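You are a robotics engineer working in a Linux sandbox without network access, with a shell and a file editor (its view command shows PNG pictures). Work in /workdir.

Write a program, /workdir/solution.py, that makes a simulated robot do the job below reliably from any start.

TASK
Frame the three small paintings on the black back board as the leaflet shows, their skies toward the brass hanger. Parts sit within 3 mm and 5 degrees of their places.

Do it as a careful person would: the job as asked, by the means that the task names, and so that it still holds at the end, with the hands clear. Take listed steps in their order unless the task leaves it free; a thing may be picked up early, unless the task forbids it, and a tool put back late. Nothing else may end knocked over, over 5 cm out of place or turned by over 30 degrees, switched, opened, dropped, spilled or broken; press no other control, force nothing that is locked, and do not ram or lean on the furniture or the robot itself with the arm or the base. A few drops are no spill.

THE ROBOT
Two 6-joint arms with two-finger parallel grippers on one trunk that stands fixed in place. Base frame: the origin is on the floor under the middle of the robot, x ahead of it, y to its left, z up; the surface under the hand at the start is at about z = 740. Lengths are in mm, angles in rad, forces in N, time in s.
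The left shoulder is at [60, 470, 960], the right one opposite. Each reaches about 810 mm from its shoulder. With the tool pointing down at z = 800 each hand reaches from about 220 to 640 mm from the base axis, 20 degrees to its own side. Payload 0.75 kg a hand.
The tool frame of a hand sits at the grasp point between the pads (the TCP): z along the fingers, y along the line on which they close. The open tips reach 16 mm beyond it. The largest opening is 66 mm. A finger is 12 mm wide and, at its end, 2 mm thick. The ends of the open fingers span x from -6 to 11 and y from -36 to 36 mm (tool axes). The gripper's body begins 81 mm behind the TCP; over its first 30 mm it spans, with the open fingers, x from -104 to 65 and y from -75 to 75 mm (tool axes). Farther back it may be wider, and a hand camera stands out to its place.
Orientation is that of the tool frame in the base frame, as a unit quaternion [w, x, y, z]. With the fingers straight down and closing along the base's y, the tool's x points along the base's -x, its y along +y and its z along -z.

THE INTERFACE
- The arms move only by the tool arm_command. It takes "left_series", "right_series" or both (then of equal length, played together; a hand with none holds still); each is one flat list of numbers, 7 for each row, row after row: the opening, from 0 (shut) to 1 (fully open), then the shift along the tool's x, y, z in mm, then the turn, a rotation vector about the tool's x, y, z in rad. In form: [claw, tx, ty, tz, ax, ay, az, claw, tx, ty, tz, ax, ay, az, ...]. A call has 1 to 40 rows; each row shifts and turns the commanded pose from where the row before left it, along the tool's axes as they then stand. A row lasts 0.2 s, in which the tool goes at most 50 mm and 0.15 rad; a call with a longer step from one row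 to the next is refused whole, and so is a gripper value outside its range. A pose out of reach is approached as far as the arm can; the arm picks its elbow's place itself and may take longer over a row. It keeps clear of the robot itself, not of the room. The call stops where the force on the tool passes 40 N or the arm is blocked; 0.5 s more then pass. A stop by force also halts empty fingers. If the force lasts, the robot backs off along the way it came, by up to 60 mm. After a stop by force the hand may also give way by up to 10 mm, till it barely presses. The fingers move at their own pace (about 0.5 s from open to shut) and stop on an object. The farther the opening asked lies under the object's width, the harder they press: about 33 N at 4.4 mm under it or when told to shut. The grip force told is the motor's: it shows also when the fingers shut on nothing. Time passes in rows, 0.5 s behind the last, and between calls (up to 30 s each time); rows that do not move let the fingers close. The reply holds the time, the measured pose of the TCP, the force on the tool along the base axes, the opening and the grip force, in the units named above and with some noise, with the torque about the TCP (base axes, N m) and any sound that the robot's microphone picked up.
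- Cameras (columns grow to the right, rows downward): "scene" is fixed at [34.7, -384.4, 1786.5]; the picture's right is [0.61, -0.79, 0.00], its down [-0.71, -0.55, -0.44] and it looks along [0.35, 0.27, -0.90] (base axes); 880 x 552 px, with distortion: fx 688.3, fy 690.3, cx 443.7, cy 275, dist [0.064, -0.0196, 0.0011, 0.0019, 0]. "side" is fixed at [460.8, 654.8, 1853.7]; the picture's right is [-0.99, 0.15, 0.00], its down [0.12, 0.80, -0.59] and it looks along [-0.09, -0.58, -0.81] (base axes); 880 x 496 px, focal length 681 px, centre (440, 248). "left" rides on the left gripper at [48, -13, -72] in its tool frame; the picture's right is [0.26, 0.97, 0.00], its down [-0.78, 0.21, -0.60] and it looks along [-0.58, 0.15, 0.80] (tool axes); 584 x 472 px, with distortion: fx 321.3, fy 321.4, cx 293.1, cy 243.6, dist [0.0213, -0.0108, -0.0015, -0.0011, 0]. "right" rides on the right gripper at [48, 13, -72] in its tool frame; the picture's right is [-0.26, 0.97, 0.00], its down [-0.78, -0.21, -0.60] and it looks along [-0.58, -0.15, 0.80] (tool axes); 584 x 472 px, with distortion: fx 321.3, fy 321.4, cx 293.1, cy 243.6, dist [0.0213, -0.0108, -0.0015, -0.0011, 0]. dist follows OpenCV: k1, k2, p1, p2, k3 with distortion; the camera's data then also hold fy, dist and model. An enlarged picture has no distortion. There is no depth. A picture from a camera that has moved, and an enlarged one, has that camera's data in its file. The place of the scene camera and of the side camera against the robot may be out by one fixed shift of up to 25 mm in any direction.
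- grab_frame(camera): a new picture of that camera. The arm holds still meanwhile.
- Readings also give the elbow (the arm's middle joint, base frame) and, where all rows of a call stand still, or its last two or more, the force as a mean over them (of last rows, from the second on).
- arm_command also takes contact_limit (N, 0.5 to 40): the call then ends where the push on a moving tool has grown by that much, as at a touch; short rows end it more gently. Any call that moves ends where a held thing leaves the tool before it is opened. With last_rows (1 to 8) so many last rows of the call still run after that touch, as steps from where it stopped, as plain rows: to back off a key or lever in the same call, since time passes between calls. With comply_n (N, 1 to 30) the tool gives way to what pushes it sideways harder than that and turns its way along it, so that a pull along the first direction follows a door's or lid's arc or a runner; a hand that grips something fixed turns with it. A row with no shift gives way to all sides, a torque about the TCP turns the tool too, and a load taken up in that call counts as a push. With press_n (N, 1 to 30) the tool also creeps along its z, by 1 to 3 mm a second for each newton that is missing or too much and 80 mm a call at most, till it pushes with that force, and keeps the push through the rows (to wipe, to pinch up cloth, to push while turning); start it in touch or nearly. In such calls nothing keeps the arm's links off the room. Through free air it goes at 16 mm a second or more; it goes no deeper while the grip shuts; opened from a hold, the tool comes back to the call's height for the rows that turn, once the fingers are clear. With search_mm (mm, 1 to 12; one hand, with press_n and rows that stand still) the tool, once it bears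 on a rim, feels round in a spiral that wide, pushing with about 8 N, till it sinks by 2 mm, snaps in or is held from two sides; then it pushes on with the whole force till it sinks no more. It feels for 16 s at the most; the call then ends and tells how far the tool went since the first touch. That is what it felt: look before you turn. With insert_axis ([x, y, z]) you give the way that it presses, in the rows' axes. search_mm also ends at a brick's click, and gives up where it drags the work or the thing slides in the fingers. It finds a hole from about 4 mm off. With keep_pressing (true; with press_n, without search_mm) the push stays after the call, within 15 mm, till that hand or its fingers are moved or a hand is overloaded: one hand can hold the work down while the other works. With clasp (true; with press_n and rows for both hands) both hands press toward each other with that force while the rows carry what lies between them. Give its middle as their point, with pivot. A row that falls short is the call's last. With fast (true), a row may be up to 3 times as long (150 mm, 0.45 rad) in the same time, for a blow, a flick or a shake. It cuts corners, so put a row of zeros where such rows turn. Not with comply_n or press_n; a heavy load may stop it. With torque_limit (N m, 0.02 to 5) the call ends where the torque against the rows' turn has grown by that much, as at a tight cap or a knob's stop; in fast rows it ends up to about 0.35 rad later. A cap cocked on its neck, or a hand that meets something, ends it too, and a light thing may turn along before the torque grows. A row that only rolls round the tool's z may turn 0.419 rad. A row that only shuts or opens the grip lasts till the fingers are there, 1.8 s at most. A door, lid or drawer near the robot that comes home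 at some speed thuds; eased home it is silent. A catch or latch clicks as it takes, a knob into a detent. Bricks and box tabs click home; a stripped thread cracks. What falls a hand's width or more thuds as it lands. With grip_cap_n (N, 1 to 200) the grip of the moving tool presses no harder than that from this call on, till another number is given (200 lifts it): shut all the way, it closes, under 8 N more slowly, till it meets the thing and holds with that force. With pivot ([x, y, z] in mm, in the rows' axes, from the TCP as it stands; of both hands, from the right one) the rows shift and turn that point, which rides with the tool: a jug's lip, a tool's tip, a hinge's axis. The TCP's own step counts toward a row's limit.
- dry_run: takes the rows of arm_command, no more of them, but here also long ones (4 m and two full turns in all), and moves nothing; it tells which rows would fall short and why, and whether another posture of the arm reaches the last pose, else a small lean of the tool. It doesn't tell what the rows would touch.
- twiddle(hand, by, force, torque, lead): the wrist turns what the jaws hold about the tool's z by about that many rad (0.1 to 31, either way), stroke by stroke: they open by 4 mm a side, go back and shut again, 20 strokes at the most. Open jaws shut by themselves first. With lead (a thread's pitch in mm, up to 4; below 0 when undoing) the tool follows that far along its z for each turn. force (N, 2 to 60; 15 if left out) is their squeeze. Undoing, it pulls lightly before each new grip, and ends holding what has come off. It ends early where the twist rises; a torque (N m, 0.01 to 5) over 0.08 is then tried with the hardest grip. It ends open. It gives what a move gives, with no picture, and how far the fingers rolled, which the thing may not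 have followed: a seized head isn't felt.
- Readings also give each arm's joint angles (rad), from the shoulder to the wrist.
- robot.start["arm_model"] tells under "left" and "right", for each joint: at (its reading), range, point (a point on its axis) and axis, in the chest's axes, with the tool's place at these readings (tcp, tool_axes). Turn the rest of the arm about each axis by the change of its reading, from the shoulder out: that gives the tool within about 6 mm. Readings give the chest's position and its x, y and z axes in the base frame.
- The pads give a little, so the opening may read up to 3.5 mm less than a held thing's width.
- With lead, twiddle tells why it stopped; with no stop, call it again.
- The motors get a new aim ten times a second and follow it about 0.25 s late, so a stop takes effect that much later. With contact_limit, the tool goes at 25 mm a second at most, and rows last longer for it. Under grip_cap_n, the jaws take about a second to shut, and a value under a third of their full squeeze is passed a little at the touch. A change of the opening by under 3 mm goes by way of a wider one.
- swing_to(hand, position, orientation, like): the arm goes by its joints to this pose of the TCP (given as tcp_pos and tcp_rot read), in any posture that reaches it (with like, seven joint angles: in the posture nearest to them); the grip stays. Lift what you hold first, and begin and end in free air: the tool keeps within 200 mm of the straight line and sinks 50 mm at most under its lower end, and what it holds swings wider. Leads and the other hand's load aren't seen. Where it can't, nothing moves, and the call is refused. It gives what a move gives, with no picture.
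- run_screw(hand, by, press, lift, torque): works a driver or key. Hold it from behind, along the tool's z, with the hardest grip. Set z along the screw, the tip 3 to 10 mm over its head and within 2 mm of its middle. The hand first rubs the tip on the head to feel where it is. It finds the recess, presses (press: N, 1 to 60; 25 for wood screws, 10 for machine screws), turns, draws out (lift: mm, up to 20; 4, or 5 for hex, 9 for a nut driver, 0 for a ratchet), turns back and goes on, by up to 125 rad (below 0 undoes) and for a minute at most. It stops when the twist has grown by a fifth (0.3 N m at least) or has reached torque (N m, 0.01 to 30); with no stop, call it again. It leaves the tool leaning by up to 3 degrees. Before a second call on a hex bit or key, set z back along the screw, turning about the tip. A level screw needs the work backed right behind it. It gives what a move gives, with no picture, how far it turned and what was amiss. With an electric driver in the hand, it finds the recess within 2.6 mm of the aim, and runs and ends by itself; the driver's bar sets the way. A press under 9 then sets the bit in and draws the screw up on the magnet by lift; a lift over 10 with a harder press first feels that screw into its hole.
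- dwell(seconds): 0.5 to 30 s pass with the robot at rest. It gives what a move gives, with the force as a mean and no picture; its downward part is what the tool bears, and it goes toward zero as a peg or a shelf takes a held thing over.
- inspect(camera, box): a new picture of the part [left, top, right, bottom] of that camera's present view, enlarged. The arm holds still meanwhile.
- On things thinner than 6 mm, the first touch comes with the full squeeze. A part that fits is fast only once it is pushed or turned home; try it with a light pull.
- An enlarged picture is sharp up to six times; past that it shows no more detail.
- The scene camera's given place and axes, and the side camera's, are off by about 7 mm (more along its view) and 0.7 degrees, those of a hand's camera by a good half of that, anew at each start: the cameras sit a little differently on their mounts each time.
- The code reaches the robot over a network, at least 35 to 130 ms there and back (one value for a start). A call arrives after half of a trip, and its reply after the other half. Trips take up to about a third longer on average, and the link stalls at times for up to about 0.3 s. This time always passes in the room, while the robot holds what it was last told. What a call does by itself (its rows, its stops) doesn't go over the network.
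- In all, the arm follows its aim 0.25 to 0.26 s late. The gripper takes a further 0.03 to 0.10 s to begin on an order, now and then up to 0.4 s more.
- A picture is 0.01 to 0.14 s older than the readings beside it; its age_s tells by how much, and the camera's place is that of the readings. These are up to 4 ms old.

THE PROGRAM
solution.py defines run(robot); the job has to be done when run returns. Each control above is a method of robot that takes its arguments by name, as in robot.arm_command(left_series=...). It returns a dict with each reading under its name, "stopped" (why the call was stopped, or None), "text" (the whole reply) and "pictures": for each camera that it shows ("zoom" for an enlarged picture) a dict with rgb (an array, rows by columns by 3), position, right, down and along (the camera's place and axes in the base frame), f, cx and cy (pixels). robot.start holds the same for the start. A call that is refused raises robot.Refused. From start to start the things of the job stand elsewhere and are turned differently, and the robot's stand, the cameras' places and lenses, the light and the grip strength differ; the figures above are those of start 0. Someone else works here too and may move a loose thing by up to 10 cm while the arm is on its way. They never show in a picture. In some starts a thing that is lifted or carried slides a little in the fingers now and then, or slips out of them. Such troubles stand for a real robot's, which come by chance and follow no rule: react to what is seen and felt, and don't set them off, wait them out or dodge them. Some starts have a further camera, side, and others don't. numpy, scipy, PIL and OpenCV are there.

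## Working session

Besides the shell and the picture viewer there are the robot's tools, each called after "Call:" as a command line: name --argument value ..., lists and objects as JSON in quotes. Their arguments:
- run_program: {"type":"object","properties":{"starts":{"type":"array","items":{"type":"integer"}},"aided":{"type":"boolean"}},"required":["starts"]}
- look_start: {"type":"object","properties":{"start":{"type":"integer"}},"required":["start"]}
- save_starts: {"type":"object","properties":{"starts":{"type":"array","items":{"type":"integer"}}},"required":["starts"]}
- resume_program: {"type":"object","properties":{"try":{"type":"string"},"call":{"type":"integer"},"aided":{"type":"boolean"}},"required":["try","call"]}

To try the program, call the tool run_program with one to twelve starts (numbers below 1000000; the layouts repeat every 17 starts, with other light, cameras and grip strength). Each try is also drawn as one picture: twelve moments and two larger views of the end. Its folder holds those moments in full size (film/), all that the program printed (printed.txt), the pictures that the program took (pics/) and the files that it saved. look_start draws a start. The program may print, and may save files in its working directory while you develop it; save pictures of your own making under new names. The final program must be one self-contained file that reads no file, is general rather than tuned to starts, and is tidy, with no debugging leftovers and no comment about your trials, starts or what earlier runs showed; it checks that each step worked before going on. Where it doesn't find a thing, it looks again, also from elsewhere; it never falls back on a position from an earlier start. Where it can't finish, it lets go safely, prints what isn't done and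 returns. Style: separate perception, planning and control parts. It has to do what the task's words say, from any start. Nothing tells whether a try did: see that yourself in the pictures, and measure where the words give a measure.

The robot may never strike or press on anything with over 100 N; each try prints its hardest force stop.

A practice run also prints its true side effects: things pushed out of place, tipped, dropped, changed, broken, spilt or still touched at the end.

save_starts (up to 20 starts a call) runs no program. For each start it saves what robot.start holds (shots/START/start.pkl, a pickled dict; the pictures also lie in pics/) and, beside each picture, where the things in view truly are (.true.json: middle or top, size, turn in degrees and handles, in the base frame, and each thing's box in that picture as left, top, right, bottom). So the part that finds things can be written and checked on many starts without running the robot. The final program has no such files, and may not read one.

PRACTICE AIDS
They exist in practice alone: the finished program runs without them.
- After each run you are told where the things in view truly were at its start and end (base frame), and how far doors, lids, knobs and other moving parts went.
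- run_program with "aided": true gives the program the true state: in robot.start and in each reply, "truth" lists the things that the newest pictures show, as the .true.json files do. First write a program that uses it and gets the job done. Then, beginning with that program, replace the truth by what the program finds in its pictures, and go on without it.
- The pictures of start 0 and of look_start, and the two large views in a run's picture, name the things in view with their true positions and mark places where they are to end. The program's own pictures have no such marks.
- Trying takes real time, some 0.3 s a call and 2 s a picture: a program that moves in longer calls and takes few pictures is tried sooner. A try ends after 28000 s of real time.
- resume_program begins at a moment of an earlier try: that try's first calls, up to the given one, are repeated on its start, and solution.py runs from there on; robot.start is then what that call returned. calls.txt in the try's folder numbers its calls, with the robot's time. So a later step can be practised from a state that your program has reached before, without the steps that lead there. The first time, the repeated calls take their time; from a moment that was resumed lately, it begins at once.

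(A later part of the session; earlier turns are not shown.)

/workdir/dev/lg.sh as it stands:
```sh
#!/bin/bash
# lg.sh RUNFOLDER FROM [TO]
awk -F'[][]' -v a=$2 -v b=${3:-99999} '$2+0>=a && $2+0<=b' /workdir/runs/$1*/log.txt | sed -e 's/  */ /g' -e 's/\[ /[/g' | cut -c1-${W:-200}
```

```bash
cd /workdir && W=200 dev/lg.sh 031_start75 689 1101 | grep -E "MOVE|PRINT|STOPPED|surprise.*17[0-9]|short" | grep -v "sup 0.[0-6]" | head -150; ls tries | tail -15; ls tries/031_start75 | head -30
```

```text
[689] fit scene short sup 0.99 wk 0.99 n 121 lk 0.87 v 1.00 d [0.17 -0.08 0.12 -0.25 -0.64 -0.02]
[690] fit scene short sup 0.75 wk 0.75 n 161 lk 0.52 v 1.00 d [-1.43 2.13 -2.41 3.48 -0.16 0.85]
[690] fit scene short@1 sup 0.76 wk 0.12 n 105 lk 0.63 v 1.00 d [-1.69 -0.49 -0.74 -3.76 0.01 0.86]
[690] fit scene short@2 sup 1.00 wk 1.00 n 92 lk 0.64 v 1.00 d [-1.73 0.6 2.81 -0.45 -0.02 0.84]
[690] surprise 2 sd [0.46 0.36 0.15 0.05 0.05 0.12] err [-4.5 -3.9 1. 0. -0. 178.9]
[690] MOVE short moulding right lean 0 off -12 cost 3.6 (array([365., -310.]), np.float64(180.0))
[694] fit right short@2 sup 1.00 wk 1.00 n 93 lk 0.79 v 0.88 d [-0.26 0.58 0.19 0.43 0.07 0.04]
[694] surprise 1 sd [0.45 0.36 0.15 0.05 0.05 0.11] err [-4.5 -4. 1. -0. -0. 178.9]
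[696] fit right short@2 sup 0.94 wk 0.94 n 117 lk 0.76 v 0.88 d [0.39 0.66 -0.07 0.63 -0. 0.03]
[696] surprise 4 sd [0.45 0.35 0.15 0.05 0.05 0.1 ] err [-4.5 -4. 1. -0. 0. 178.9]
[732] fit scene short sup 0.99 wk 0.99 n 121 lk 0.87 v 1.00 d [0.17 -0.07 0.14 -0.24 -0.62 -0.03]
[733] fit scene short@1 sup 1.00 wk 0.96 n 214 lk 0.86 v 1.00 d [-1.87 3.39 6.56 -1.61 1.7 -3.78]
[733] fit scene short@1 sup 0.94 wk 0.94 n 191 lk 0.56 v 1.00 d [1.61 -4.38 4.8 -0.21 -1.21 -3.87]
[733] fit scene short@2 sup 0.74 wk 0.11 n 153 lk 0.65 v 1.00 d [-1.08 -4.37 55.08 -0.11 0.06 -4.02]
[733] fit scene short@2 sup 0.80 wk 0.05 n 149 lk 0.28 v 1.00 d [-5.59 -14.68 -73.04 2.18 0.02 -4.07]
[733] surprise 53 sd [0.73 0.76 3.85 0.25 1.4 0.27] err [-2.9 -2.2 12.8 10.4 2.4 -179.7]
[733] MOVE short moulding right lean 0 off 18 cost 6.6 (array([365., -335.]), np.float64(180.0))
[737] fit right short@1 sup 1.00 wk 1.00 n 60 lk 0.64 v 0.78 d [-1.31 3.39 -1.25 -0.21 -0.67 -1.33]
[737] surprise 32 sd [0.53 0.41 1.34 0.24 0.72 0.14] err [-3.3 -3.3 7.1 -5.3 -2.7 179.3]
[739] fit right short@1 sup 0.93 wk 0.93 n 102 lk 0.72 v 0.72 d [0.24 2.39 -4.06 2.26 -1.87 -0.48]
[739] surprise 46 sd [1.11 0.61 0.77 0.21 0.58 0.2 ] err [-2.7 -5.4 4.6 -3.4 -1.5 178.8]
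[755] fit right short@1* sup 0.86 wk 0.86 n 96 lk 0.69 v 0.59 d [-0.42 0.26 -3.39 1.37 -0.69 0.17]
[755] surprise 25 sd [0.51 0.15 0.33 0.26 0.26 0.14] err [-5.9 -6. 1.9 -2.6 1.1 178.5]
[758] fit right short@1* sup 0.90 wk 0.86 n 103 lk 0.57 v 0.59 d [0.53 -0.1 -1.83 -0.16 -1.7 -0.46]
[758] surprise 60 sd [1.42 0.16 0.46 0.26 0.65 0.19] err [-4.6 -6.3 5.9 4.4 -0.2 179.5]
[772] MOVE short moulding right lean 0 off 18 cost 3.6 (array([365., -335.]), np.float64(180.0))
[775] fit right short@1 sup 0.96 wk 0.96 n 39 lk 0.71 v 0.74 d [2.25 0.06 0.93 0.51 -0.16 -0. ]
[775] surprise 3 sd [0.86 0.64 0.15 0.05 0.05 0.25] err [-4.2 -5. 0. 0. 0. 179.2]
[777] fit right short@1 sup 0.89 wk 0.89 n 97 lk 0.73 v 0.69 d [-0.86 1.25 1.54 1.03 0.04 -0.14]
[777] surprise 15 sd [0.71 0.52 0.15 0.05 0.05 0.16] err [-3.8 -5.4 0.1 0. 0.1 179.1]
[834] fit scene short sup 0.99 wk 0.99 n 121 lk 0.87 v 1.00 d [0.18 -0.07 0.19 -0.22 -0.58 -0.03]
[835] fit scene short@1 sup 1.00 wk 0.96 n 214 lk 0.86 v 1.00 d [-1.48 2.85 6.23 -1.63 1.54 -1.31]
[835] fit scene short@1 sup 0.94 wk 0.94 n 191 lk 0.56 v 1.00 d [1.24 -3.9 4.39 -0.27 -1.01 -1.41]
[835] fit scene short@2 sup 0.74 wk 0.11 n 154 lk 0.65 v 1.00 d [-1.95 -5.57 57.92 0.12 0.03 -1.54]
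[835] fit scene short@2 sup 0.81 wk 0.08 n 151 lk 0.26 v 1.00 d [-0.07 -14.7 -71.13 2.22 0.05 -1.58]
[835] surprise 51 sd [0.7 0.77 3.79 0.25 1.45 0.29] err [-3.4 -3.1 11.7 10.1 2.4 -179.2]
[835] MOVE short moulding right lean 0 off 18 cost 6.6 (array([365., -335.]), np.float64(180.0))
[839] fit right short@1 sup 1.00 wk 1.00 n 59 lk 0.65 v 0.76 d [-1.31 2.84 -0.51 -0.19 -0.68 -1.28]
[839] surprise 25 sd [0.51 0.41 1.32 0.24 0.72 0.15] err [-3.8 -4. 7. -5.3 -2.7 179.9]
[841] fit right short@1 sup 0.94 wk 0.94 n 103 lk 0.72 v 0.73 d [0.18 2.26 -3.89 2.08 -1.88 -0.49]
[841] surprise 41 sd [1.11 0.61 0.78 0.21 0.58 0.2 ] err [-3.2 -6. 4.7 -3.3 -1.6 179.3]
[855] fit right short@1* sup 0.85 wk 0.84 n 94 lk 0.67 v 0.59 d [-0.28 0.45 -3.3 1.72 -0.67 0.02]
[855] surprise 25 sd [0.51 0.16 0.33 0.26 0.26 0.13] err [-5.2 -6.4 2. -2.5 0.9 178.9]
[858] fit right short@1* sup 0.88 wk 0.83 n 98 lk 0.55 v 0.58 d [-0.06 -0.19 -1.1 0.07 -0.51 0.08]
[858] surprise 5 sd [0.48 0.11 0.26 0.18 0.23 0.1 ] err [-5.5 -5.9 4.1 1.4 0.6 179.1]
[871] MOVE short moulding right lean 0 off 18 cost 3.6 (array([365., -335.]), np.float64(180.0))
[874] fit right short@1 sup 0.99 wk 0.99 n 40 lk 0.72 v 0.72 d [0.77 -0.47 0.85 0.51 -0.1 -0.14]
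[874] surprise 1 sd [0.85 0.63 0.15 0.05 0.05 0.25] err [-3.7 -4.5 0. 0. 0. 179.3]
[876] fit right short@1 sup 0.88 wk 0.87 n 91 lk 0.74 v 0.70 d [-0.65 0.8 0.95 -0.09 0.02 -0.13]
[876] surprise 2 sd [0.7 0.52 0.15 0.05 0.05 0.16] err [-3.5 -4.9 0.1 0. 0. 179.2]
[929] fit scene short sup 0.99 wk 0.99 n 121 lk 0.87 v 1.00 d [0.18 -0.07 0.24 -0.21 -0.56 -0.02]
[930] fit scene short@1 sup 1.00 wk 0.96 n 216 lk 0.86 v 1.00 d [-0.19 1.81 6.83 -1.59 1.61 -0.58]
[930] fit scene short@1 sup 0.94 wk 0.94 n 193 lk 0.56 v 1.00 d [-0.03 -2.86 5.04 -0.32 -1.11 -0.68]
[930] fit scene short@2 sup 0.74 wk 0.11 n 155 lk 0.65 v 1.00 d [0.65 -6.84 58.97 0.21 0.02 -0.82]
[930] fit scene short@2 sup 0.81 wk 0.10 n 153 lk 0.27 v 1.00 d [1.82 -13.99 -71.03 2.23 0.04 -0.85]
[930] surprise 50 sd [0.7 0.78 3.79 0.25 1.4 0.28] err [-2.8 -2.9 12.5 10.1 2.3 -179.4]
[930] MOVE short moulding right lean 0 off 18 cost 6.6 (array([365., -335.]), np.float64(180.0))
[934] fit right short@1 sup 1.00 wk 1.00 n 43 lk 0.74 v 0.77 d [0.08 2.82 -4.66 0.6 -2.08 -1.18]
[934] surprise 14 sd [0.5 0.4 1.36 0.24 0.69 0.14] err [-3.3 -4.2 5.3 -4.6 -2.4 179.5]
[936] fit right short@1 sup 0.92 wk 0.91 n 98 lk 0.72 v 0.72 d [0.01 2.25 -2.58 1.98 -1.46 -0.48]
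[936] surprise 36 sd [1.09 0.6 0.78 0.2 0.57 0.2 ] err [-2.8 -6.2 3.9 -3.2 -1.3 179. ]
[950] fit right short@1* sup 0.87 wk 0.87 n 97 lk 0.67 v 0.57 d [-0.2 0.44 -2.82 1.82 -0.75 0.19]
[950] surprise 20 sd [0.51 0.15 0.33 0.26 0.26 0.14] err [-4.9 -6.3 1.7 -2.3 1.9 179.2]
[953] fit right short@1* sup 0.93 wk 0.83 n 104 lk 0.57 v 0.58 d [-0.09 -0.14 -0.9 0.08 -0.46 -0. ]
[953] surprise 4 sd [0.47 0.11 0.26 0.18 0.23 0.1 ] err [-5.6 -5.9 3.1 0.3 -0. 179.2]
[965] MOVE short moulding right lean 0 off 18 cost 3.6 (array([365., -335.]), np.float64(180.0))
[968] fit right short@1 sup 1.00 wk 1.00 n 40 lk 0.71 v 0.74 d [0.59 -0.44 0.82 0.52 -0.11 -0.24]
[968] surprise 1 sd [0.85 0.63 0.15 0.05 0.05 0.25] err [-4.4 -4.4 0. 0. 0. 179.1]
[970] fit right short@1 sup 0.88 wk 0.87 n 97 lk 0.73 v 0.71 d [-1.3 1.45 1.25 0.88 0.16 -0.19]
[970] surprise 13 sd [0.69 0.51 0.15 0.05 0.05 0.16] err [-3.7 -4.9 0.1 -0. 0. 179. ]
[985] STOPPED stopped in row 1 (right hand): the held thing left the tool; the commanded pose is now the measured one t: 1479.4
[985] PRINT Setback: the right arm was stopped: stopped in row 1 (right hand): the held thing left the tool; the commanded pose is now the measured one.
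[992] fit scene short sup 0.99 wk 0.99 n 121 lk 0.87 v 1.00 d [0.17 -0.06 0.25 -0.18 -0.54 -0.02]
[993] fit scene short@1 sup 1.00 wk 0.96 n 216 lk 0.86 v 1.00 d [-0.46 1.89 6.44 -1.56 1.71 -0.89]
[993] fit scene short@1 sup 0.94 wk 0.93 n 192 lk 0.56 v 1.00 d [0.18 -2.99 4.37 -0.35 -1.12 -1.01]
[993] fit scene short@2 sup 0.74 wk 0.11 n 155 lk 0.65 v 1.00 d [-0.02 -6.95 59.62 0.28 -0. -1.15]
[993] fit scene short@2 sup 0.81 wk 0.13 n 154 lk 0.27 v 1.00 d [1.7 -14.11 -71.29 2.22 -0.01 -1.18]
[993] surprise 49 sd [0.7 0.78 3.82 0.25 1.37 0.28] err [-3.5 -2.9 12.6 -10.4 -2.2 179.7]
[993] MOVE short moulding right lean 0 off -18 cost 6.6 (array([365., -335.]), np.float64(180.0))
[995] fit right short@1 sup 1.00 wk 1.00 n 49 lk 0.78 v 0.68 d [4.33 2.75 -11.27 -0.65 -4.45 -0.76]
[995] surprise 19 sd [0.47 0.42 1.33 0.23 0.94 0.19] err [-4.2 -4.9 -0.5 -3.4 -2.8 179.2]
[997] fit right short@1 sup 1.00 wk 1.00 n 106 lk 0.78 v 0.74 d [1.31 0.25 1.1 0.17 -2.46 -0.38]
[997] surprise 8 sd [0.43 0.35 0.71 0.21 0.47 0.12] err [-4.8 -4.9 0.2 0.2 -2.9 178.8]
[1012] fit right short@1* sup 0.92 wk 0.92 n 112 lk 0.70 v 0.58 d [0.43 -0.01 0.12 -0.13 -0.45 -0.08]
[1012] surprise 1 sd [0.52 0.15 0.31 0.26 0.24 0.13] err [-5. -4.5 0.1 0.7 -3.4 178.7]
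[1015] fit right short@1* sup 0.93 wk 0.92 n 111 lk 0.78 v 0.58 d [0.32 -0.03 0.05 -0.04 0.06 0.03]
[1015] surprise 0 sd [0.49 0.11 0.24 0.19 0.21 0.1 ] err [-4.9 -5.2 1.2 0.4 0.6 179. ]
[1026] MOVE short moulding right lean 0 off -18 cost 3.6 (array([365., -335.]), np.float64(180.0))
[1029] fit right short@1 sup 1.00 wk 1.00 n 58 lk 0.76 v 0.73 d [0.21 -1. 1.42 -0.87 -0.03 -0.67]
[1029] surprise 3 sd [0.86 0.61 0.15 0.05 0.05 0.24] err [-5. -6.2 0. 0. -0. 179.5]
[1031] fit right short@1 sup 0.94 wk 0.94 n 111 lk 0.77 v 0.74 d [1.09 -0.63 1.14 -1.03 -0.3 -0.12]
[1031] surprise 12 sd [0.72 0.5 0.15 0.05 0.05 0.16] err [-5.8 -6.1 0.1 0. -0.1 179.4]
[1062] fit scene short sup 0.99 wk 0.99 n 121 lk 0.87 v 1.00 d [0.17 -0.06 0.24 -0.19 -0.53 -0.02]
[1063] fit scene short sup 0.98 wk 0.97 n 201 lk 0.80 v 1.00 d [-1.91 0.62 6.37 -0.46 -1.66 1.72]
[1063] MOVE short moulding right lean -10 off 14 cost 3.6 place
[1065] fit right short sup 0.95 wk 0.95 n 40 lk 0.88 v 0.81 d [-0.29 -0.33 0.36 -0.11 0.06 0.1 ]
[1067] fit right short sup 0.85 wk 0.85 n 106 lk 0.84 v 0.88 d [-1.09 -0.41 -0.84 -1.3 0.06 0.13]
[1078] fit right short* sup 0.80 wk 0.80 n 124 lk 0.74 v 0.73 d [-1.32 0.18 -0.51 -1.12 0.17 0.27]
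[1083] fit right short* sup 0.95 wk 0.95 n 154 lk 0.55 v 0.73 d [-0.22 0.1 -0.18 0.16 0.05 -0.03]
[1086] fit right short* sup 0.80 wk 0.80 n 131 lk 0.57 v 0.73 d [-0.08 0.1 -0.23 0.08 0.16 -0.05]
[1093] fit right short* sup 0.85 wk 0.85 n 140 lk 0.54 v 0.73 d [-0.04 0.06 -0. 0.02 -0.05 -0.1 ]
[1101] PRINT ^^^^^^^^^^^^^^^^^^^^^^^^^^^^^^ls: cannot access 'tries': No such file or directory
ls: cannot access 'tries/031_start75': No such file or directory
```

```bash
cd /workdir && cat src/70_job.py
```

```text
# ======================================================================================================
# The job
# ======================================================================================================

PARKED = np.array([-1.05, -0.43, 1.99, 0.0, 1.58, 0.0])
CARRY_HEIGHT = 55.0
IN_HAND = spread((0.6, 1.0, 0.6), (1.0, 0.4, 1.0))
SEARCH_POINTS = ((380, 250), (560, 250), (380, 0), (560, 0), (380, -250), (560, -250), (380, -500), (560, -500))
FEELING_OFFSETS = ((0, 0), (2, 0), (-2, 0), (0, 1.5), (0, -1.5))
MOST_SETBACKS = 24
MOST_STEPS = 80


class Job:
    def __init__(self, robot):
        self.robot, self.world = robot, World()
        self.arms = {side: Arm(robot, self.world, side) for side in SIDES}
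        self.eyes = Eyes(robot, self.world)
        self.planner, self.move, self.calibrated, self.setbacks = None, None, set(), 0
        self.survey_due, self.search_due, self.handled = True, True, False

    # ----- moving about -----

    def go(self, side, tool):
        """Travel above the things: first up if need be, then by a clear route."""
        arm = self.arms[side]
        if arm.tool[2, 3] < TABLE + 100:
            arm.rise(TABLE + 115 - arm.tool[2, 3])
        arm.follow(self.planner.route(side, arm.tool, tool))

    def park(self, side):
        arm = self.arms[side]
        if np.abs(arm.joints - PARKED).max() > 0.1:
            if arm.tool[2, 3] < TABLE + 200:
                self.go(side, gaze(side, (min(arm.tool[0, 3], 450), arm.tool[1, 3]), 340))
            arm.set_opening(FULL_OPENING)
            arm.swing(PARKED)

    def make_room_for(self, side):
        self.park(SIDES[1 - SIDES.index(side)])

    # ----- looking -----

    def survey(self):
        """With the arms out of the way, check all things in the fixed cameras and look for those that are lost."""
        world, eyes = self.world, self.eyes
        for side in SIDES:
            self.park(side)
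        picture = eyes.take("scene")
        eyes.review(picture)
        for name in eyes.fixed[1:]:
            if world.lost:
                eyes.seek(eyes.take(name))
        if self.planner is None:
            known = [(thing.kind, world.pose_of(thing)) for thing in world.things if thing.known]
            if not known:
                raise Trouble("nothing was found on the table")
            self.planner = Planner(world, TableMap(picture, world.camera(picture), known))
        self.planner.blocked.clear()
        self.survey_due, self.search_due, self.handled = False, True, False

    def search(self):
        """Look for lost things with the hands' cameras, from over the table."""
        for point in SEARCH_POINTS:
            if self.world.lost:
                side = nearer_side(pose((*point, 0)))
                self.make_room_for(side)
                self.go(side, gaze(side, point, 330, -0.2))
                self.eyes.seek(self.eyes.take(side), area_around(point, 180))
        self.search_due = False

    def calibrate(self, side):
        """Learn an arm's joint errors from a few looks at the board and its surroundings."""
        world, eyes = self.world, self.eyes
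        middle = world.pose_of(world.board)[:3, 3]
        self.make_room_for(side)
        for look, view in enumerate(((330, -0.2, 0), (270, -0.1, 0.5), (270, -0.3, -0.5))):
            self.arms[side].travel(gaze(side, middle, *view))
            picture = eyes.take(side)
            eyes.calibrate(picture)
            if not (look and eyes.track(picture, world.board) or eyes.find(picture, world.board, area_around(middle, 140))):
                raise Trouble("the board is not where it was seen")
            self.track_others(picture, world.board)
        self.calibrated.add(side)

    def track_others(self, picture, but):
        for thing in self.world.things:
            if thing.loose and thing is not but and self.eyes.in_view(picture, thing) > 0.8:
                self.eyes.track(picture, thing, [spread(0.7, 0.5)])

    def look_at(self, side, thing, needed=True):
        """Refine a thing's pose from the hand. Raises Trouble if it has moved by much, or is needed and not seen."""
        before, picture = self.world.pose_of(thing), self.eyes.take(side)
        if not self.eyes.track(picture, thing) and needed:
            thing.known = thing is self.world.board
            raise Trouble(f"the {thing.kind.name} is not where it was seen")
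        step = difference(before, self.world.pose_of(thing))
        if np.linalg.norm(step[:3]) > 20 or np.linalg.norm(step[3:]) > deg(10):
            raise Trouble(f"the {thing.kind.name} has moved")
        return picture

    def check_grip(self, part, picture):
        if not self.eyes.track(picture, part, GRIP_WIDTHS):
            raise Trouble(f"the {part.kind.name} is not in the hand as it was")

    def sits(self, move):
        """Look from above whether a part sits at its place."""
        world, arm = self.world, self.arms[move.side]
        arm.set_opening(FULL_OPENING)
        view = within_reach(move.side, raised(world.pose_of(world.board) @ move.place @ move.grasp, 90))
        if distance_between(arm.tool, view) < 30:
            arm.travel(view)
        else:
            self.go(move.side, view)
        move.thing.place = move.place
        return self.eyes.check_seat(self.look_at(move.side, world.board, needed=False), move.thing)

    # ----- handling -----

    def opening_for(self, move):
        """The opening around a thing: narrower on the board, where other parts stand close by."""
        on_board = self.world.pose_of(move.thing)[2, 3] > TABLE + 5
        return min(move.width + (10 if on_board and move.width < 30 else 16), FULL_OPENING)

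    def reach_for(self, move):
        """Bring the open fingers down around a thing, looking at it on the way."""
        world, arm, thing = self.world, self.arms[move.side], move.thing
        arm.set_opening(FULL_OPENING)
        self.go(move.side, within_reach(move.side, raised(world.pose_of(thing) @ move.grasp, 120)))
        self.track_others(self.look_at(move.side, thing), thing)
        arm.travel(raised(world.pose_of(thing) @ move.grasp, 40))
        self.look_at(move.side, thing)
        arm.set_opening(self.opening_for(move))
        grasp, self.handled = world.pose_of(thing) @ move.grasp, True
        arm.travel(raised(grasp, 24))
        arm.creep(raised(grasp, 1), tolerance=2.0)
        if arm.tool[2, 3] > grasp[2, 3] + 5:
            raise Trouble(f"the fingers did not get down around the {thing.kind.name}")

    def close_on(self, move):
        arm = self.arms[move.side]
        arm.grip(0)
        if not -4 < arm.opening - move.width < 2:
            raise Trouble(f"the fingers did not close on the {move.thing.kind.name}")

    def take(self, move):
        world, arm, part = self.world, self.arms[move.side], move.thing
        self.reach_for(move)
        self.close_on(move)
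        held = inverse(arm.tool) @ world.pose_of(part)
        square = Rotation.from_rotvec(np.cross(held[:3, 1], (0, np.sign(held[1, 1]), 0))).as_matrix()
        world.hold(part, move.side, pose(held[:3, 3] * (1, 0, 1), square @ held[:3, :3]), IN_HAND)
        if not move.tip:
            self.check_grip(part, self.eyes.take(move.side))

    def tool_for(self, part, at):
        return within_reach(part.holder, at @ inverse(self.world.in_hand(part)), REACH + 6)

    def carry(self, part, at):
        """Lift a held part and bring it, level, over a pose."""
        arm = self.arms[part.holder]
        arm.travel(self.tool_for(part, flattened(self.world.pose_of(part), TABLE + CARRY_HEIGHT)))
        goal = self.tool_for(part, flattened(at, TABLE + CARRY_HEIGHT))
        arm.follow(self.planner.route(part.holder, arm.tool, goal, apply(self.world.in_hand(part), outline_of(part.kind))))

    def let_go(self, move):
        world, arm = self.world, self.arms[move.side]
        arm.relax()
        world.lay(move.thing, world.pose_of(move.thing), spread(1.5, 1.5))
        arm.grip(self.opening_for(move))
        arm.rise(30, pace=2.5)

    def lower(self, move, goal):
        """Lower a held part the last of its way to the table."""
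        world, part = self.world, move.thing
        self.arms[move.side].creep(goal, world.in_hand(part), 5.0, 200)
        if world.pose_of(part)[2, 3] > goal[2, 3] + 8 and len(self.planner.blocked) < 3:
            self.planner.blocked.append((part.kind, move.spot))
            raise Trouble(f"something lies where the {part.kind.name} was to be laid")

    def lay_down(self, move):
        world, arm, part = self.world, self.arms[move.side], move.thing
        self.carry(part, move.spot)
        self.eyes.track(self.eyes.take(move.side), part, GRIP_WIDTHS)
        for height in (35, 14):
            arm.travel(self.tool_for(part, raised(move.spot, height)))
        self.lower(move, raised(move.spot, -1))
        self.let_go(move)
        world.lay(part, flattened(world.pose_of(part), TABLE), LIES_FLAT)

    def tip_over(self, move):
        """Tip a held moulding over its edge till it falls on by itself, and draw the fingers out."""
        world, arm, part = self.world, self.arms[move.side], move.thing
        self.carry(part, move.spot)
        arm.follow([self.tool_for(part, raised(move.spot @ tipped(part.kind, share), CARRY_HEIGHT - 35 * share))
                    for share in eased(18)])
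        self.lower(move, move.spot @ tipped(part.kind, 1))
        world.lay(part, move.spot, MOVED_FLAT)
        part.known, self.survey_due = False, True
        arm.grip(move.width + 6)
        arm.follow([arm.tool @ pose((0, 0, -50 * share)) for share in eased(14)])

    def insert(self, move):
        """Lower a held part over its block or pins, feeling about if it lands on them.

        A short moulding comes down a little outside its place, till its ends are between the long ones' mitres.
        """
        world, arm, part = self.world, self.arms[move.side], move.thing
        is_painting = part.kind in PAINTINGS
        rim, reach = (BLOCK_TOP if is_painting else PIN_TOP) - SLAB, 85 if part.kind is LONG else 45

        def place_at(x, y, height):
            return world.pose_of(world.board) @ move.place @ pose((x, y, height))

        def look(needed=False):
            self.check_grip(part, self.look_at(move.side, world.board, needed))

        def height():
            return apply(inverse(place_at(0, 0, 0)) @ world.pose_of(part), corners_of(part.kind))[:, 2].max()

        view, outside = place_at(0, 0 if is_painting else 36, 70), -4 if part.kind is SHORT else 0
        self.carry(part, view)
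        for attempt in range(3):
            arm.travel(self.tool_for(part, view))
            look(needed=True)
            arm.travel(self.tool_for(part, place_at(0, outside, 35)))
            arm.travel(self.tool_for(part, place_at(0, outside, rim + 16)))
            look()
            arm.creep(place_at(0, outside, rim + 6), world.in_hand(part), 1.2, reach)
            look()
            if height() > rim + 14:
                raise Trouble(f"something is in the way of the {part.kind.name}")
            for x, y in FEELING_OFFSETS:
                arm.creep(place_at(x, y, 0), world.in_hand(part), 0.9, reach, 10 if x or y else 24, LIGHT_LAG)
                if height() < rim - 2:
                    break
            trace("down", 1, difference(place_at(0, 0, 0), world.pose_of(part)))
            arm.push(4)
            look()
            trace("push", round(height(), 1), difference(place_at(0, 0, 0), world.pose_of(part)))
            if height() < rim - 2 and world.misfit(part, move.place) < 10:
                return
            arm.rise(30)
            world.loosen(part, SLID_IN_HAND / 4)
        raise Trouble(f"the {part.kind.name} does not go into its place")

    def fit_in(self, move):
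        if self.world.misfit(move.thing, move.place) < 12 and self.sits(move):
            return
        self.take(move)
        self.insert(move)
        self.let_go(move)
        if not self.sits(move):
            raise Trouble(f"the {move.thing.kind.name} does not sit at its place")

    def slide(self, move, grasp):
        """Move the hand as if it slid a thing over the table to its spot."""
        start = self.world.pose_of(move.thing)
        count = int((distance_between(start, move.spot) + 150 * abs(turn_between(start, move.spot))) / 10) + 2
        self.arms[move.side].follow([blend(start, move.spot, share) @ grasp for share in eased(count)], free=False)
        self.arms[move.side].relax()

    def drag_board(self, move):
        world, arm, board = self.world, self.arms[move.side], self.world.board
        self.reach_for(move)
        arm.push(1.5)
        self.close_on(move)
        grasp = inverse(world.pose_of(board)) @ arm.tool
        self.slide(move, grasp)
        world.lay(board, flattened(arm.tool @ inverse(grasp), TABLE), LIES_FLAT + spread((2.5, 2.5, 0), (0, 0, 2.5)))
        arm.grip(self.opening_for(move))
        arm.rise(100)
        self.look_at(move.side, board)

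    def pull(self, move):
        """Draw a part nearer with the shut fingers pressed on its top."""
        world, arm, part = self.world, self.arms[move.side], move.thing
        arm.set_opening(FULL_OPENING)
        self.go(move.side, gaze(move.side, world.pose_of(part)[:3, 3], 240, -0.35))
        self.look_at(move.side, part)
        arm.set_opening(0)
        touch = world.pose_of(part) @ move.grasp
        self.go(move.side, within_reach(move.side, raised(touch, 45), REACH))
        arm.travel(raised(touch, 8))
        arm.creep(raised(touch, -6), tolerance=4.0, reach=0, lag=LIGHT_LAG)
        self.slide(move, raised(move.grasp, -8))
        arm.rise(60)
        part.known, self.survey_due = False, True

    # ----- the course of the job -----

    def do(self, move):
        self.make_room_for(move.side)
        if move.thing is self.world.board:
            self.drag_board(move)
        elif move.width == 0:
            self.pull(move)
        elif move.tip:
            self.take(move)
            self.tip_over(move)
        elif move.place is None:
            self.take(move)
            self.lay_down(move)
        else:
            self.fit_in(move)

    def free_hands(self):
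        """After a setback: lay down what is still held, and take the fingers off what they touch."""
        world, move = self.world, self.move
        arm, thing = self.arms[move.side], move.thing
        if thing.holder and arm.opening > move.width - 8:
            move = self.planner.lay_aside(thing, world.pose_of(world.board), DEAD_END)
            self.lay_down(move or Move(0, thing, thing.holder, None, self.move.width,
                                       spot=flattened(world.pose_of(thing), TABLE)))
        elif thing.holder:
            world.lay(thing, flattened(world.pose_of(thing), TABLE), LIES_FLAT)
            thing.known = False
        elif move.width and arm.opening > move.width - 8:
            arm.grip(max(self.opening_for(move), min(arm.opening + 6, FULL_OPENING)))
        self.move = None

    def step(self):
        """Do the next thing that is due. Returns False once nothing more can be done."""
        world = self.world
        if self.move:
            self.free_hands()
        elif self.survey_due or self.handled and not self.planner.open_places():
            self.survey()
        elif world.board.known and len(self.calibrated) < len(SIDES):
            self.calibrate(next(side for side in SIDES if side not in self.calibrated))
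        elif world.lost and self.search_due:
            self.search()
        else:
            self.move = self.planner.next_move() if world.board.known and self.planner.open_places() else None
            if not self.move:
                self.survey_due = self.handled
                return self.survey_due
            self.do(self.move)
            self.move = None
        return True

    def attempt(self, action):
        """Run an action. After a setback the things are looked at again, and the grasp that failed is distrusted."""
        try:
            return action()
        except (Trouble, self.robot.Refused) as trouble:
            print(f"Setback: {trouble}.")
            self.setbacks, self.survey_due = self.setbacks + 1, True
            if self.move:
                self.planner.failures.append(self.move)
            return True

    def run(self):
        for _ in range(MOST_STEPS):
            if self.setbacks >= MOST_SETBACKS or not self.attempt(self.step):
                break
        for _ in range(4):
            if self.move:
                self.attempt(self.free_hands)
        for side in SIDES:
            self.attempt(lambda: self.park(side))
        missing = [part.kind.name + ("" if part.known else " (not found)") for part in self.world.parts
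                   if part.place is None]
        print("Not done, these parts are not in place: " + ", ".join(missing) if missing else "The triptych is framed.")


def run(robot):
    Job(robot).run()
```

```bash
cd /workdir && cat src/50_plan.py
```

```text
# ======================================================================================================
# Planning
# ======================================================================================================

REACH = 594.0
PLATFORM_FRONT, PLATFORM_TOP = 178.0, 844.0
FINGERS_DOWN = np.diag([-1.0, 1, -1])
FINGER_END = np.array([(-2.4, 0, FINGER_TIP), (7.6, 0, FINGER_TIP)])
FINGER_ROOM = ((-10, 10, 6), (2, 10, 6), (14, 10, 6), (-6, 3, 13), (11, 3, 13))
HAND_OUTLINE = np.array([(x, sign * y, z) for sign in (1, -1) for x, y, z in (
    (-108, 26, -81), (-108, 26, -130), (-35, 72, -81), (35, 72, -81), (68, 34, -60), (0, 50, -200))], float)
TIPPING_ANGLE = deg(54)
TRANSFER_COST = 3.0
DEAD_END = 3 * TRANSFER_COST


class Grasps:
    """Ways to take a thing across its width: tool poses in the thing's frame, and what each one costs."""

    def __init__(self, width, centres, offsets, tip_height, leans=(0, 10, 18, 25, 31)):
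        self.width, self.opening = width, min(66.0, width + 16)
        tools, costs = [], []
        signed = sorted({sign * lean for lean in leans for sign in (1, -1)})
        for centre, offset, lean, flip in itertools.product(centres, offsets, deg(signed), (0, np.pi)):
            turn = rot("z", flip) @ FINGERS_DOWN @ rot("y", lean)
            middle = turn @ (2.6, 0, 9.0)
            tools.append(centre @ pose((offset - middle[0], 0, tip_height - (FINGER_END @ turn[2]).min()), turn))
            costs.append(2.0 * (lean / deg(30)) ** 2 + 0.4 * abs(lean) / deg(30) + 0.8 * (offset / max(offsets)) ** 2)
        self.tools, self.costs = np.array(tools), np.array(costs)


GRASPS = {kind: Grasps(54, [np.eye(4)], (-22, -11, 0, 11, 22), 4.5) for kind in PAINTINGS}
GRASPS[LONG] = Grasps(22, [np.eye(4)], (-44, -22, 0, 22, 44), 4.5, (0, 10, 18, 25))
GRASPS[SHORT] = Grasps(22, [np.eye(4)], (-30, -15, 0, 15, 30), 4.5, (0, 10, 18, 25))
GRASPS.update({kind: Grasps(2 * kind.half[1], [np.eye(4)], (-30, -15, 0, 15, 30), 10, (0, 10, 18, 25))
               for kind in LONG.rolled + SHORT.rolled})
GRASPS[BOARD] = Grasps(39.3, [place for _, place in STEPS[0]], (-24, 0, 24), 0.5, (0, 12, 22, 30))


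def outline_of(kind, spacing=24.0):
    """Points around a kind's foot."""
    corners = corners_of(kind)
    sides = [np.linspace(a, b, int(np.ceil(np.linalg.norm(b - a) / spacing)), endpoint=False)
             for a, b in zip(corners, np.roll(corners, -1, 0))]
    if kind is BOARD:
        sides.append([(-14, kind.bounds[1], 0), (14, kind.bounds[1], 0)])
    return np.concatenate(sides)


def gap_between(kind, poses, other_kind, other_pose):
    """The distance between the feet of a kind at many poses and another at one pose; zero if they overlap."""
    relative = inverse(other_pose) @ poses
    return np.minimum(box_distance(apply(relative, outline_of(kind)), other_kind.half).min(-1),
                      box_distance(apply(inverse(relative), outline_of(other_kind)), kind.half).min(-1))


def distance_between(start, end):
    return np.linalg.norm(end[..., :2, 3] - start[..., :2, 3], axis=-1)


def turn_between(start, end):
    return wrap(yaw_of(end) - yaw_of(start))


def blend(start, end, share):
    """Level poses part of the way from start to end."""
    place = start[..., :3, 3] + share * (end[..., :3, 3] - start[..., :3, 3])
    return pose(place, rot("z", yaw_of(start) + share * turn_between(start, end)))


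def tipped(kind, share):
    """A kind's pose in its own frame when it is tipped over its +y edge by a share of the full angle."""
    edge = (0, kind.half[1], 0)
    return pose(edge, rot("x", -share * TIPPING_ANGLE)) @ inverse(pose(edge))


def within_reach(side, tool, reach=REACH - 6):
    """The pose, drawn level toward the shoulder as far as the arm needs."""
    wrist = wrist_of(side, tool)
    excess = 1 - np.sqrt(reach ** 2 - wrist[2] ** 2) / np.hypot(*wrist[:2])
    return pose(-max(excess, 0) * wrist * (1, 1, 0)) @ tool


def nearer_side(at):
    return "left" if at[1, 3] > 0 else "right"


def facing_away(side, point, lean, turn=0.0):
    """The axes of a tool at a point, with its camera toward the shoulder; a negative lean points it outward."""
    away = np.arctan2(*(np.asarray(point)[:2] - SHOULDER[side][:2])[::-1])
    return rot("z", away + turn) @ FINGERS_DOWN @ rot("y", lean)


def gaze(side, point, distance, lean=0.0, turn=0.0):
    """A tool pose from which the hand's camera sees a point of the table."""
    axes = facing_away(side, point, lean, turn)
    sight = CAMERA_MOUNT[side][:3, 3] + distance * rot("y", -deg(20))[:, 2]
    return within_reach(side, pose((point[0], point[1], TABLE) - axes @ sight, axes), 570)


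def eased(count):
    return (1 - np.cos(np.pi * np.arange(1, count + 1) / count)) / 2


def path_between(side, start, end, pace=22.0):
    """Tool poses from start to end, with the wrist on a straight line and the hand turning about the vertical."""
    turn = turn_between(*(tool @ pose(rotation=FINGERS_DOWN) for tool in (start, end)))
    wrists = [wrist_of(side, tool) + SHOULDER[side] for tool in (start, end)]
    length, paths = np.linalg.norm(wrists[1] - wrists[0]), []
    for angle in (turn, turn - np.copysign(2 * np.pi, turn)):
        rest = Rotation.from_matrix((rot("z", angle) @ start[:3, :3]).T @ end[:3, :3]).as_rotvec()
        shares = eased(int(np.ceil(max(length / pace, np.hypot(angle, np.linalg.norm(rest)) / 0.07, 1.5))))
        turns = rot("z", shares * angle) @ start[:3, :3] @ Rotation.from_rotvec(shares[:, None] * rest).as_matrix()
        paths.append(pose(wrists[0] + shares[:, None] * (wrists[1] - wrists[0]) + HAND * turns[:, :, 2], turns))
    return min(paths, key=lambda path: np.abs(np.diff(joints_for(side, np.r_[start[None], path])[:, 5])).max())


class Move:
    """With one hand and one grasp, bring a thing to a place on the board, or to a spot to lie or be tipped over.

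    The grasp is the tool's pose in the thing's frame, and the width is what the fingers close on.
    A width of zero means that the shut fingers press on the thing and draw it along.
    """

    def __init__(self, cost, thing, side, grasp, width, place=None, spot=None, tip=False):
        self.cost, self.thing, self.side, self.grasp, self.width = cost, thing, side, grasp, width
        self.place, self.spot, self.tip = place, spot, tip


def best_grasp(cost, thing, costs, **goal):
    """The move with the cheapest of the costs, which are given for each hand and grasp."""
    grasps, (side, index) = GRASPS[thing.kind], np.unravel_index(costs.argmin(), costs.shape)
    return Move(cost, thing, SIDES[side], grasps.tools[index], grasps.width, **goal)


def cheapest(moves):
    return min((move for move in moves if move and np.isfinite(move.cost)), key=lambda move: move.cost, default=None)


class Planner:
    """Chooses where the board is to lie, and which hand brings each part there in what way."""

    def __init__(self, world, table):
        self.world, self.table = world, table
        self.failures, self.blocked = [], []

    # ----- what a pose costs -----

    def crowding(self, points):
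        """How far sets of points reach into the robot's platform or into unknown things."""
        platform = np.minimum(PLATFORM_FRONT + 8 - points[..., 0], PLATFORM_TOP + 8 - points[..., 2])
        return np.maximum(platform, self.table.intrusion(points)).max(-1)

    def strain(self, side, tools, margin=0.0):
        """The cost of having the tool at these poses; inf where it can't be, with a margin for errors."""
        stretch = np.linalg.norm(wrist_of(side, tools), axis=-1) + margin
        cost = np.full(stretch.shape, np.inf)
        near = (stretch < REACH) & (stretch > 230)
        crowding, joints = self.crowding(apply(tools[near], HAND_OUTLINE)), joints_for(side, tools[near])
        usable = (np.abs(joints[:, 3:] - (0, 1.2, 0)) < (1.3, 0.9, 2.85 - margin / 100)).all(1) & (crowding < 25)
        cost[near] = np.where(usable, (np.maximum(stretch[near] - 555, 0) / 36) ** 2 + crowding / 5, np.inf)
        return cost

    def strains(self, kind, poses, margin=0.0):
        """The strain for each pose of a thing, each hand and each grasp."""
        tools = poses[..., None, :, :] @ GRASPS[kind].tools
        return np.stack([self.strain(side, tools, margin) for side in SIDES], -2)

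    @staticmethod
    def grasp_distances(kind, grasp):
        relative = inverse(grasp) @ GRASPS[kind].tools
        return np.linalg.norm(relative[:, :3, 3], axis=1) + 60 * Rotation.from_matrix(relative[:, :3, :3]).magnitude()

    def grasp_costs(self, thing):
        """What each hand and grasp costs on a thing; those that have failed, and their like, are dearer."""
        costs = np.tile(GRASPS[thing.kind].costs, (len(SIDES), 1))
        for move in self.failures:
            if move.thing is thing:
                costs[SIDES.index(move.side)] += 0.8 * np.exp(-self.grasp_distances(thing.kind, move.grasp) / 25)
        return costs

    def pick_costs(self, thing):
        """The cost of taking a thing where it lies, for each hand and grasp. A held thing keeps its grasp."""
        world, grasps = self.world, GRASPS[thing.kind]
        if thing.holder:
            cost = np.full((len(SIDES), len(grasps.costs)), np.inf)
            grasp = self.grasp_distances(thing.kind, inverse(world.in_hand(thing))).argmin()
            cost[SIDES.index(thing.holder), grasp] = 0
            return cost
        at = world.pose_of(thing)
        cost = self.grasp_costs(thing) + self.strains(thing.kind, at)
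        if thing is not world.board:
            points = apply(at @ grasps.tools, [(x, sign * (grasps.opening / 2 + y), z)
                                               for sign in (1, -1) for x, y, z in FINGER_ROOM])
            cost += np.clip(world.heights(points, thing) - points[..., 2], 0, 3).max(1)
        return cost

    def route(self, side, start, end, load=np.zeros((0, 3))):
        """Tool poses from start to end; the hand turns where it and its load (points in its frame) have room."""
        wrists = [wrist_of(side, tool) + SHOULDER[side] for tool in (start, end)]
        routes = [path_between(side, start, end)]
        for x, share in itertools.product((300, 360, 420, 480), (0, 0.5, 1)):
            y = (1 - share) * wrists[0][1] + share * wrists[1][1]
            stops = [within_reach(side, pose((x - wrist[0], y - wrist[1], 0)) @ tool)
                     for tool, wrist in zip((start, end), wrists)]
            routes.append(np.concatenate([path_between(side, a, b) for a, b in zip([start] + stops, stops + [end])]))
        points = np.r_[HAND_OUTLINE, load]
        points = np.concatenate([points + shift for shift in ((12, 12, 0), (12, -12, 0), (-12, 12, 0), (-12, -12, 0))])
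        return min(routes, key=lambda path: len(path) + 5 * self.crowding(apply(path, points)).max()
                   + 1000 * max(np.abs(joints_for(side, path)[:, 5]).max() - 2.9, 0))

    # ----- the table and the board -----

    def neighbours(self, thing):
        return [other for other in self.world.things if other is not thing and other.loose]

    def open_places(self):
        """For each of the leaflet's steps, the kinds and places that are still empty."""
        steps = [[(kind, place) for kind, place in step if not any(place is part.place for part in self.world.seated)]
                 for step in STEPS]
        return [step for step in steps if step]

    def places_for(self, kind):
        return [place for step in self.open_places() for wanted, place in step if wanted is kind]

    def spots(self, kind, spacing, turns):
        """Level poses at which a kind lies wholly on the free table."""
        x, y, yaw = np.meshgrid(np.arange(240, 640, spacing), np.arange(-560, 400, spacing),
                                np.arange(turns) * 2 * np.pi / turns)
        poses = flat_pose(x.ravel(), y.ravel(), TABLE, yaw.ravel())
        return poses[self.table.room(apply(poses, outline_of(kind))).min(-1) > (10 if kind is BOARD else 22)]

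    def meets(self, thing, ends, other):
        """Whether a thing, slid to each of these poses, would run into another one or end close to it."""
        start, at = self.world.pose_of(thing), self.world.pose_of(other)
        gaps = [gap_between(thing.kind, blend(start, ends, share), other.kind, at) for share in np.linspace(0.2, 1, 5)]
        return (np.min(gaps, 0) < 8) | (gaps[-1] < 16)

    def handover_cost(self, kind, boards):
        """For each pose of the board, the cost of the best spot beside it that both hands reach."""
        spots = self.spots(kind, 25, 16)
        spots = spots[(np.abs(spots[:, 1, 3]) < 200) & (yaw_of(spots) > -0.1) & (yaw_of(spots) < 3)]
        costs = (self.strains(kind, spots, 6) + GRASPS[kind].costs).min(-1).sum(-1)
        best = np.full(len(boards), np.inf)
        for index in np.argsort(costs)[:min(np.isfinite(costs).sum(), 400)]:
            unsettled = np.flatnonzero(np.isinf(best))
            best[unsettled[gap_between(BOARD, boards[unsettled], kind, spots[index]) > 30]] = costs[index]
        return best

    def fetch_cost(self, part, put, handover):
        """The cost of bringing a part to a place, in one go or by way of the table, for each pose of the board."""
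        pick = self.pick_costs(part)
        first = pick.min(-1)
        if np.isinf(first.min()):
            first[SIDES.index(nearer_side(self.world.pose_of(part)))] = TRANSFER_COST
        first = np.minimum(first, first.min() + handover[:, None])
        relayed = TRANSFER_COST + 1 + (first + (put + GRASPS[part.kind].costs).min(-1)).min(-1)
        return np.minimum((pick + put).min((-1, -2)), relayed)

    def job_cost(self, boards, margin):
        """For each pose of the board, the cost of bringing all missing parts."""
        total = np.zeros(len(boards))
        for kind in filter(self.places_for, (*PAINTINGS, LONG, SHORT)):
            puts = [self.strains(kind, boards @ place, margin) for place in self.places_for(kind)]
            handover = np.minimum(self.handover_cost(kind, boards), 4 * TRANSFER_COST)
            parts = [part for part in self.world.parts if part.kind is kind and part.place is None]
            total += np.min([sum(self.fetch_cost(part, put, handover) if part.known else put.min((-1, -2))
                                 for part, put in zip(order, puts)) for order in itertools.permutations(parts)], 0)
        return total

    def board_move(self, forced=False):
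        """The drag that makes the rest of the job cheapest; None if the board lies well enough and none is forced."""
        world, board = self.world, self.world.board
        start, ends = world.pose_of(board), self.spots(BOARD, 20, 24)
        ends = ends[(distance_between(start, ends) < 260) & (np.abs(turn_between(start, ends)) < deg(100))]
        drags = self.strains(BOARD, start) + self.grasp_costs(board) + self.strains(BOARD, ends, 4)
        drags += self.strains(BOARD, blend(start, ends, 0.5)) / 9
        cost = TRANSFER_COST + 0.6 * drags.min((-1, -2))
        cost += distance_between(start, ends) / 150 + np.abs(turn_between(start, ends)) / deg(90)
        for part in self.neighbours(board):
            cost += (TRANSFER_COST + 1) * self.meets(board, ends, part)
        usable = np.flatnonzero((cost < 18) & (distance_between(start, ends) > 15))
        if len(usable) == 0:
            return None
        cost = cost[usable] + self.job_cost(ends[usable], 8)
        if not cost.min() < (np.inf if forced else self.job_cost(start[None], 0)[0]):
            return None
        best = usable[cost.argmin()]
        move = best_grasp(cost.min(), board, drags[best], spot=ends[best])
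        for part in world.seated:
            if part.kind in PAINTINGS and abs(part.place[0, 3] - move.grasp[0, 3]) < 1:
                move.grasp, move.width = raised(move.grasp, 4), GRASPS[part.kind].width
        return move

    # ----- the parts -----

    def is_free(self, part, kind, spots, board):
        """Whether a kind at each spot keeps clear of a part's neighbours, and of the board on its way to a pose."""
        world = self.world
        taken = [(other.kind, world.pose_of(other)) for other in self.neighbours(part)] + self.blocked
        taken += [(BOARD, blend(world.pose_of(world.board), board, share)) for share in (0.33, 0.67, 1)]
        return np.min([gap_between(kind, spots, *other) for other in taken], 0) > 24

    def tipping_costs(self, part):
        """Spots for tipping a rolled moulding over, and what that costs there with each hand and grasp.

        The slanted hand needs a strip of free table beside the moulding, about as long as a short one.
        """
        kind, board, spots = part.kind, self.world.pose_of(self.world.board), self.spots(part.kind, 25, 16)
        for strip, shift in ((kind, 0), (SHORT, 40), (SHORT, 80), (SHORT, 125)):
            beside = spots @ pose((0, shift, 0))
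            on_table = self.table.room(apply(beside, outline_of(strip))).min(-1) > 20
            spots = spots[on_table & self.is_free(part, strip, beside, board)]
        tilted = spots @ tipped(kind, 1)
        stages = (spots, spots @ tipped(kind, 0.5), tilted, raised(tilted @ pose((0, 0, 50)), 70))
        leaning = np.abs(GRASPS[kind].tools[:, 2, 0]) > np.sin(deg(11))
        return spots, sum(self.strains(kind, stage, 10) for stage in stages) + np.where(leaning, np.inf, 0)

    def roll_back(self, part):
        """The move that tips a rolled moulding a quarter turn toward upright."""
        spots, costs = self.tipping_costs(part)
        return self.nearest(part, spots, self.pick_costs(part) + costs, TRANSFER_COST, tip=True)

    def lay_aside(self, part, board, dead_end=np.inf):
        """The move to a free spot from which the part can best go on: to its place on a board at this pose, or
        to be tipped over. A spot from which it can't in one move costs as much more as the dead end says.
        """
        kind, spots = part.kind, self.spots(part.kind, 25, 16)
        spots = spots[self.is_free(part, kind, spots, board)]
        there = self.strains(kind, spots, 6)
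        if kind is kind.upright:
            put = np.min([self.strains(kind, board @ place) for place in self.places_for(kind)], 0)
        else:
            put = self.tipping_costs(part)[1].min(0, initial=np.inf)
        onward = (there + GRASPS[kind].costs + np.minimum(put, dead_end)).min((-1, -2), keepdims=True)
        return self.nearest(part, spots, self.pick_costs(part) + there + onward, 2 * TRANSFER_COST)

    def nearest(self, part, spots, costs, base, tip=False):
        """The cheapest move to a spot, given the costs for each spot, hand and grasp; a short way is preferred."""
        at = self.world.pose_of(part)
        cost = costs.min((-1, -2)) + distance_between(at, spots) / 500 + np.abs(turn_between(at, spots)) / 8
        if cost.min(initial=np.inf) < np.inf:
            return best_grasp(base + cost.min(), part, costs[cost.argmin()], spot=spots[cost.argmin()], tip=tip)
        return None

    def pull(self, part):
        """The move that draws a part, which is too far away to be taken, toward the nearer shoulder."""
        at = self.world.pose_of(part)
        side = nearer_side(at)
        toward = apply(inverse(at), SHOULDER[side])
        along = np.clip(90 * toward[0] / np.hypot(*toward[:2]), -0.45 * part.kind.half[0], 0.45 * part.kind.half[0])
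        touch = apply(at, (along, 0, part.kind.height))
        for lean in deg(np.arange(-15, -41, -5)):
            axes = facing_away(side, touch, lean)
            tool = pose(touch - axes @ FINGER_END[1], axes)
            if self.strain(side, tool[None], 12)[0] < 2:
                break
        else:
            return None
        heading = np.arctan2(*(SHOULDER[side] - touch)[1::-1]) + deg(np.arange(-60, 61, 15))
        shifts = pose(np.concatenate([length * np.c_[np.cos(heading), np.sin(heading), 0 * heading]
                                      for length in range(50, 171, 20)]))
        ends = shifts @ flattened(at, TABLE)
        cost = (self.strains(part.kind, ends, 20) + GRASPS[part.kind].costs).min((-1, -2))
        cost += self.strain(side, shifts @ tool) + distance_between(at, ends) / 100
        cost += np.maximum(15 - self.table.room(apply(ends, outline_of(part.kind))).min(-1), 0)
        for other in self.neighbours(part):
            cost += 4 * self.meets(part, ends, other)
        best = cost.argmin()
        return cheapest([Move(3 * TRANSFER_COST + cost[best], part, side, inverse(at) @ tool, 0, spot=ends[best])])

    def part_move(self, parts):
        """The cheapest move of one of these parts toward a place of the leaflet's present step, or None."""
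        world = self.world
        board, moves = world.pose_of(world.board), []
        for part, (kind, place) in itertools.product(parts, self.open_places()[0]):
            if part.kind is kind:
                direct = TRANSFER_COST + self.pick_costs(part) + self.strains(kind, board @ place)
                direct -= TRANSFER_COST * (world.misfit(part, place) < 40)
                moves.append(best_grasp(direct.min(), part, direct, place=place))
        if all(move.cost > 2 * TRANSFER_COST for move in moves):
            for part in parts:
                moves.append(self.lay_aside(part, board) if self.pick_costs(part).min() < np.inf else self.pull(part))
        return cheapest(moves)

    def leaflet_move(self):
        """The next move of the leaflet's present step; it may be one that brings the board to a better pose."""
        world = self.world
        due = [part for part in world.parts if part.loose and part.kind in dict(self.open_places()[0])]
        if not due:
            return None
        move = None if world.seated else self.board_move()
        move = move or self.part_move(due) or self.board_move(forced=True)
        if move and move.thing is world.board:
            in_the_way = [part for part in self.neighbours(world.board) if self.meets(world.board, move.spot, part)]
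            return next(filter(None, (self.lay_aside(part, move.spot, DEAD_END) for part in in_the_way)), move)
        return move

    def options(self):
        """Moves, or None in their stead, by urgency. Parts that have fallen come first, from the top down."""
        world = self.world
        for part in sorted(filter(world.perched, world.parts), key=lambda part: -world.pose_of(part)[2, 3]):
            yield self.part_move([part]) or self.lay_aside(part, world.pose_of(world.board), DEAD_END)
        rolled = [part for part in world.parts if part.loose and part.kind is not part.kind.upright]
        yield from map(self.roll_back, rolled)
        yield self.leaflet_move()
        yield self.part_move(rolled)

    def next_move(self):
        """What to do next, or None if nothing helps."""
        return next(filter(None, self.options()), None)
```

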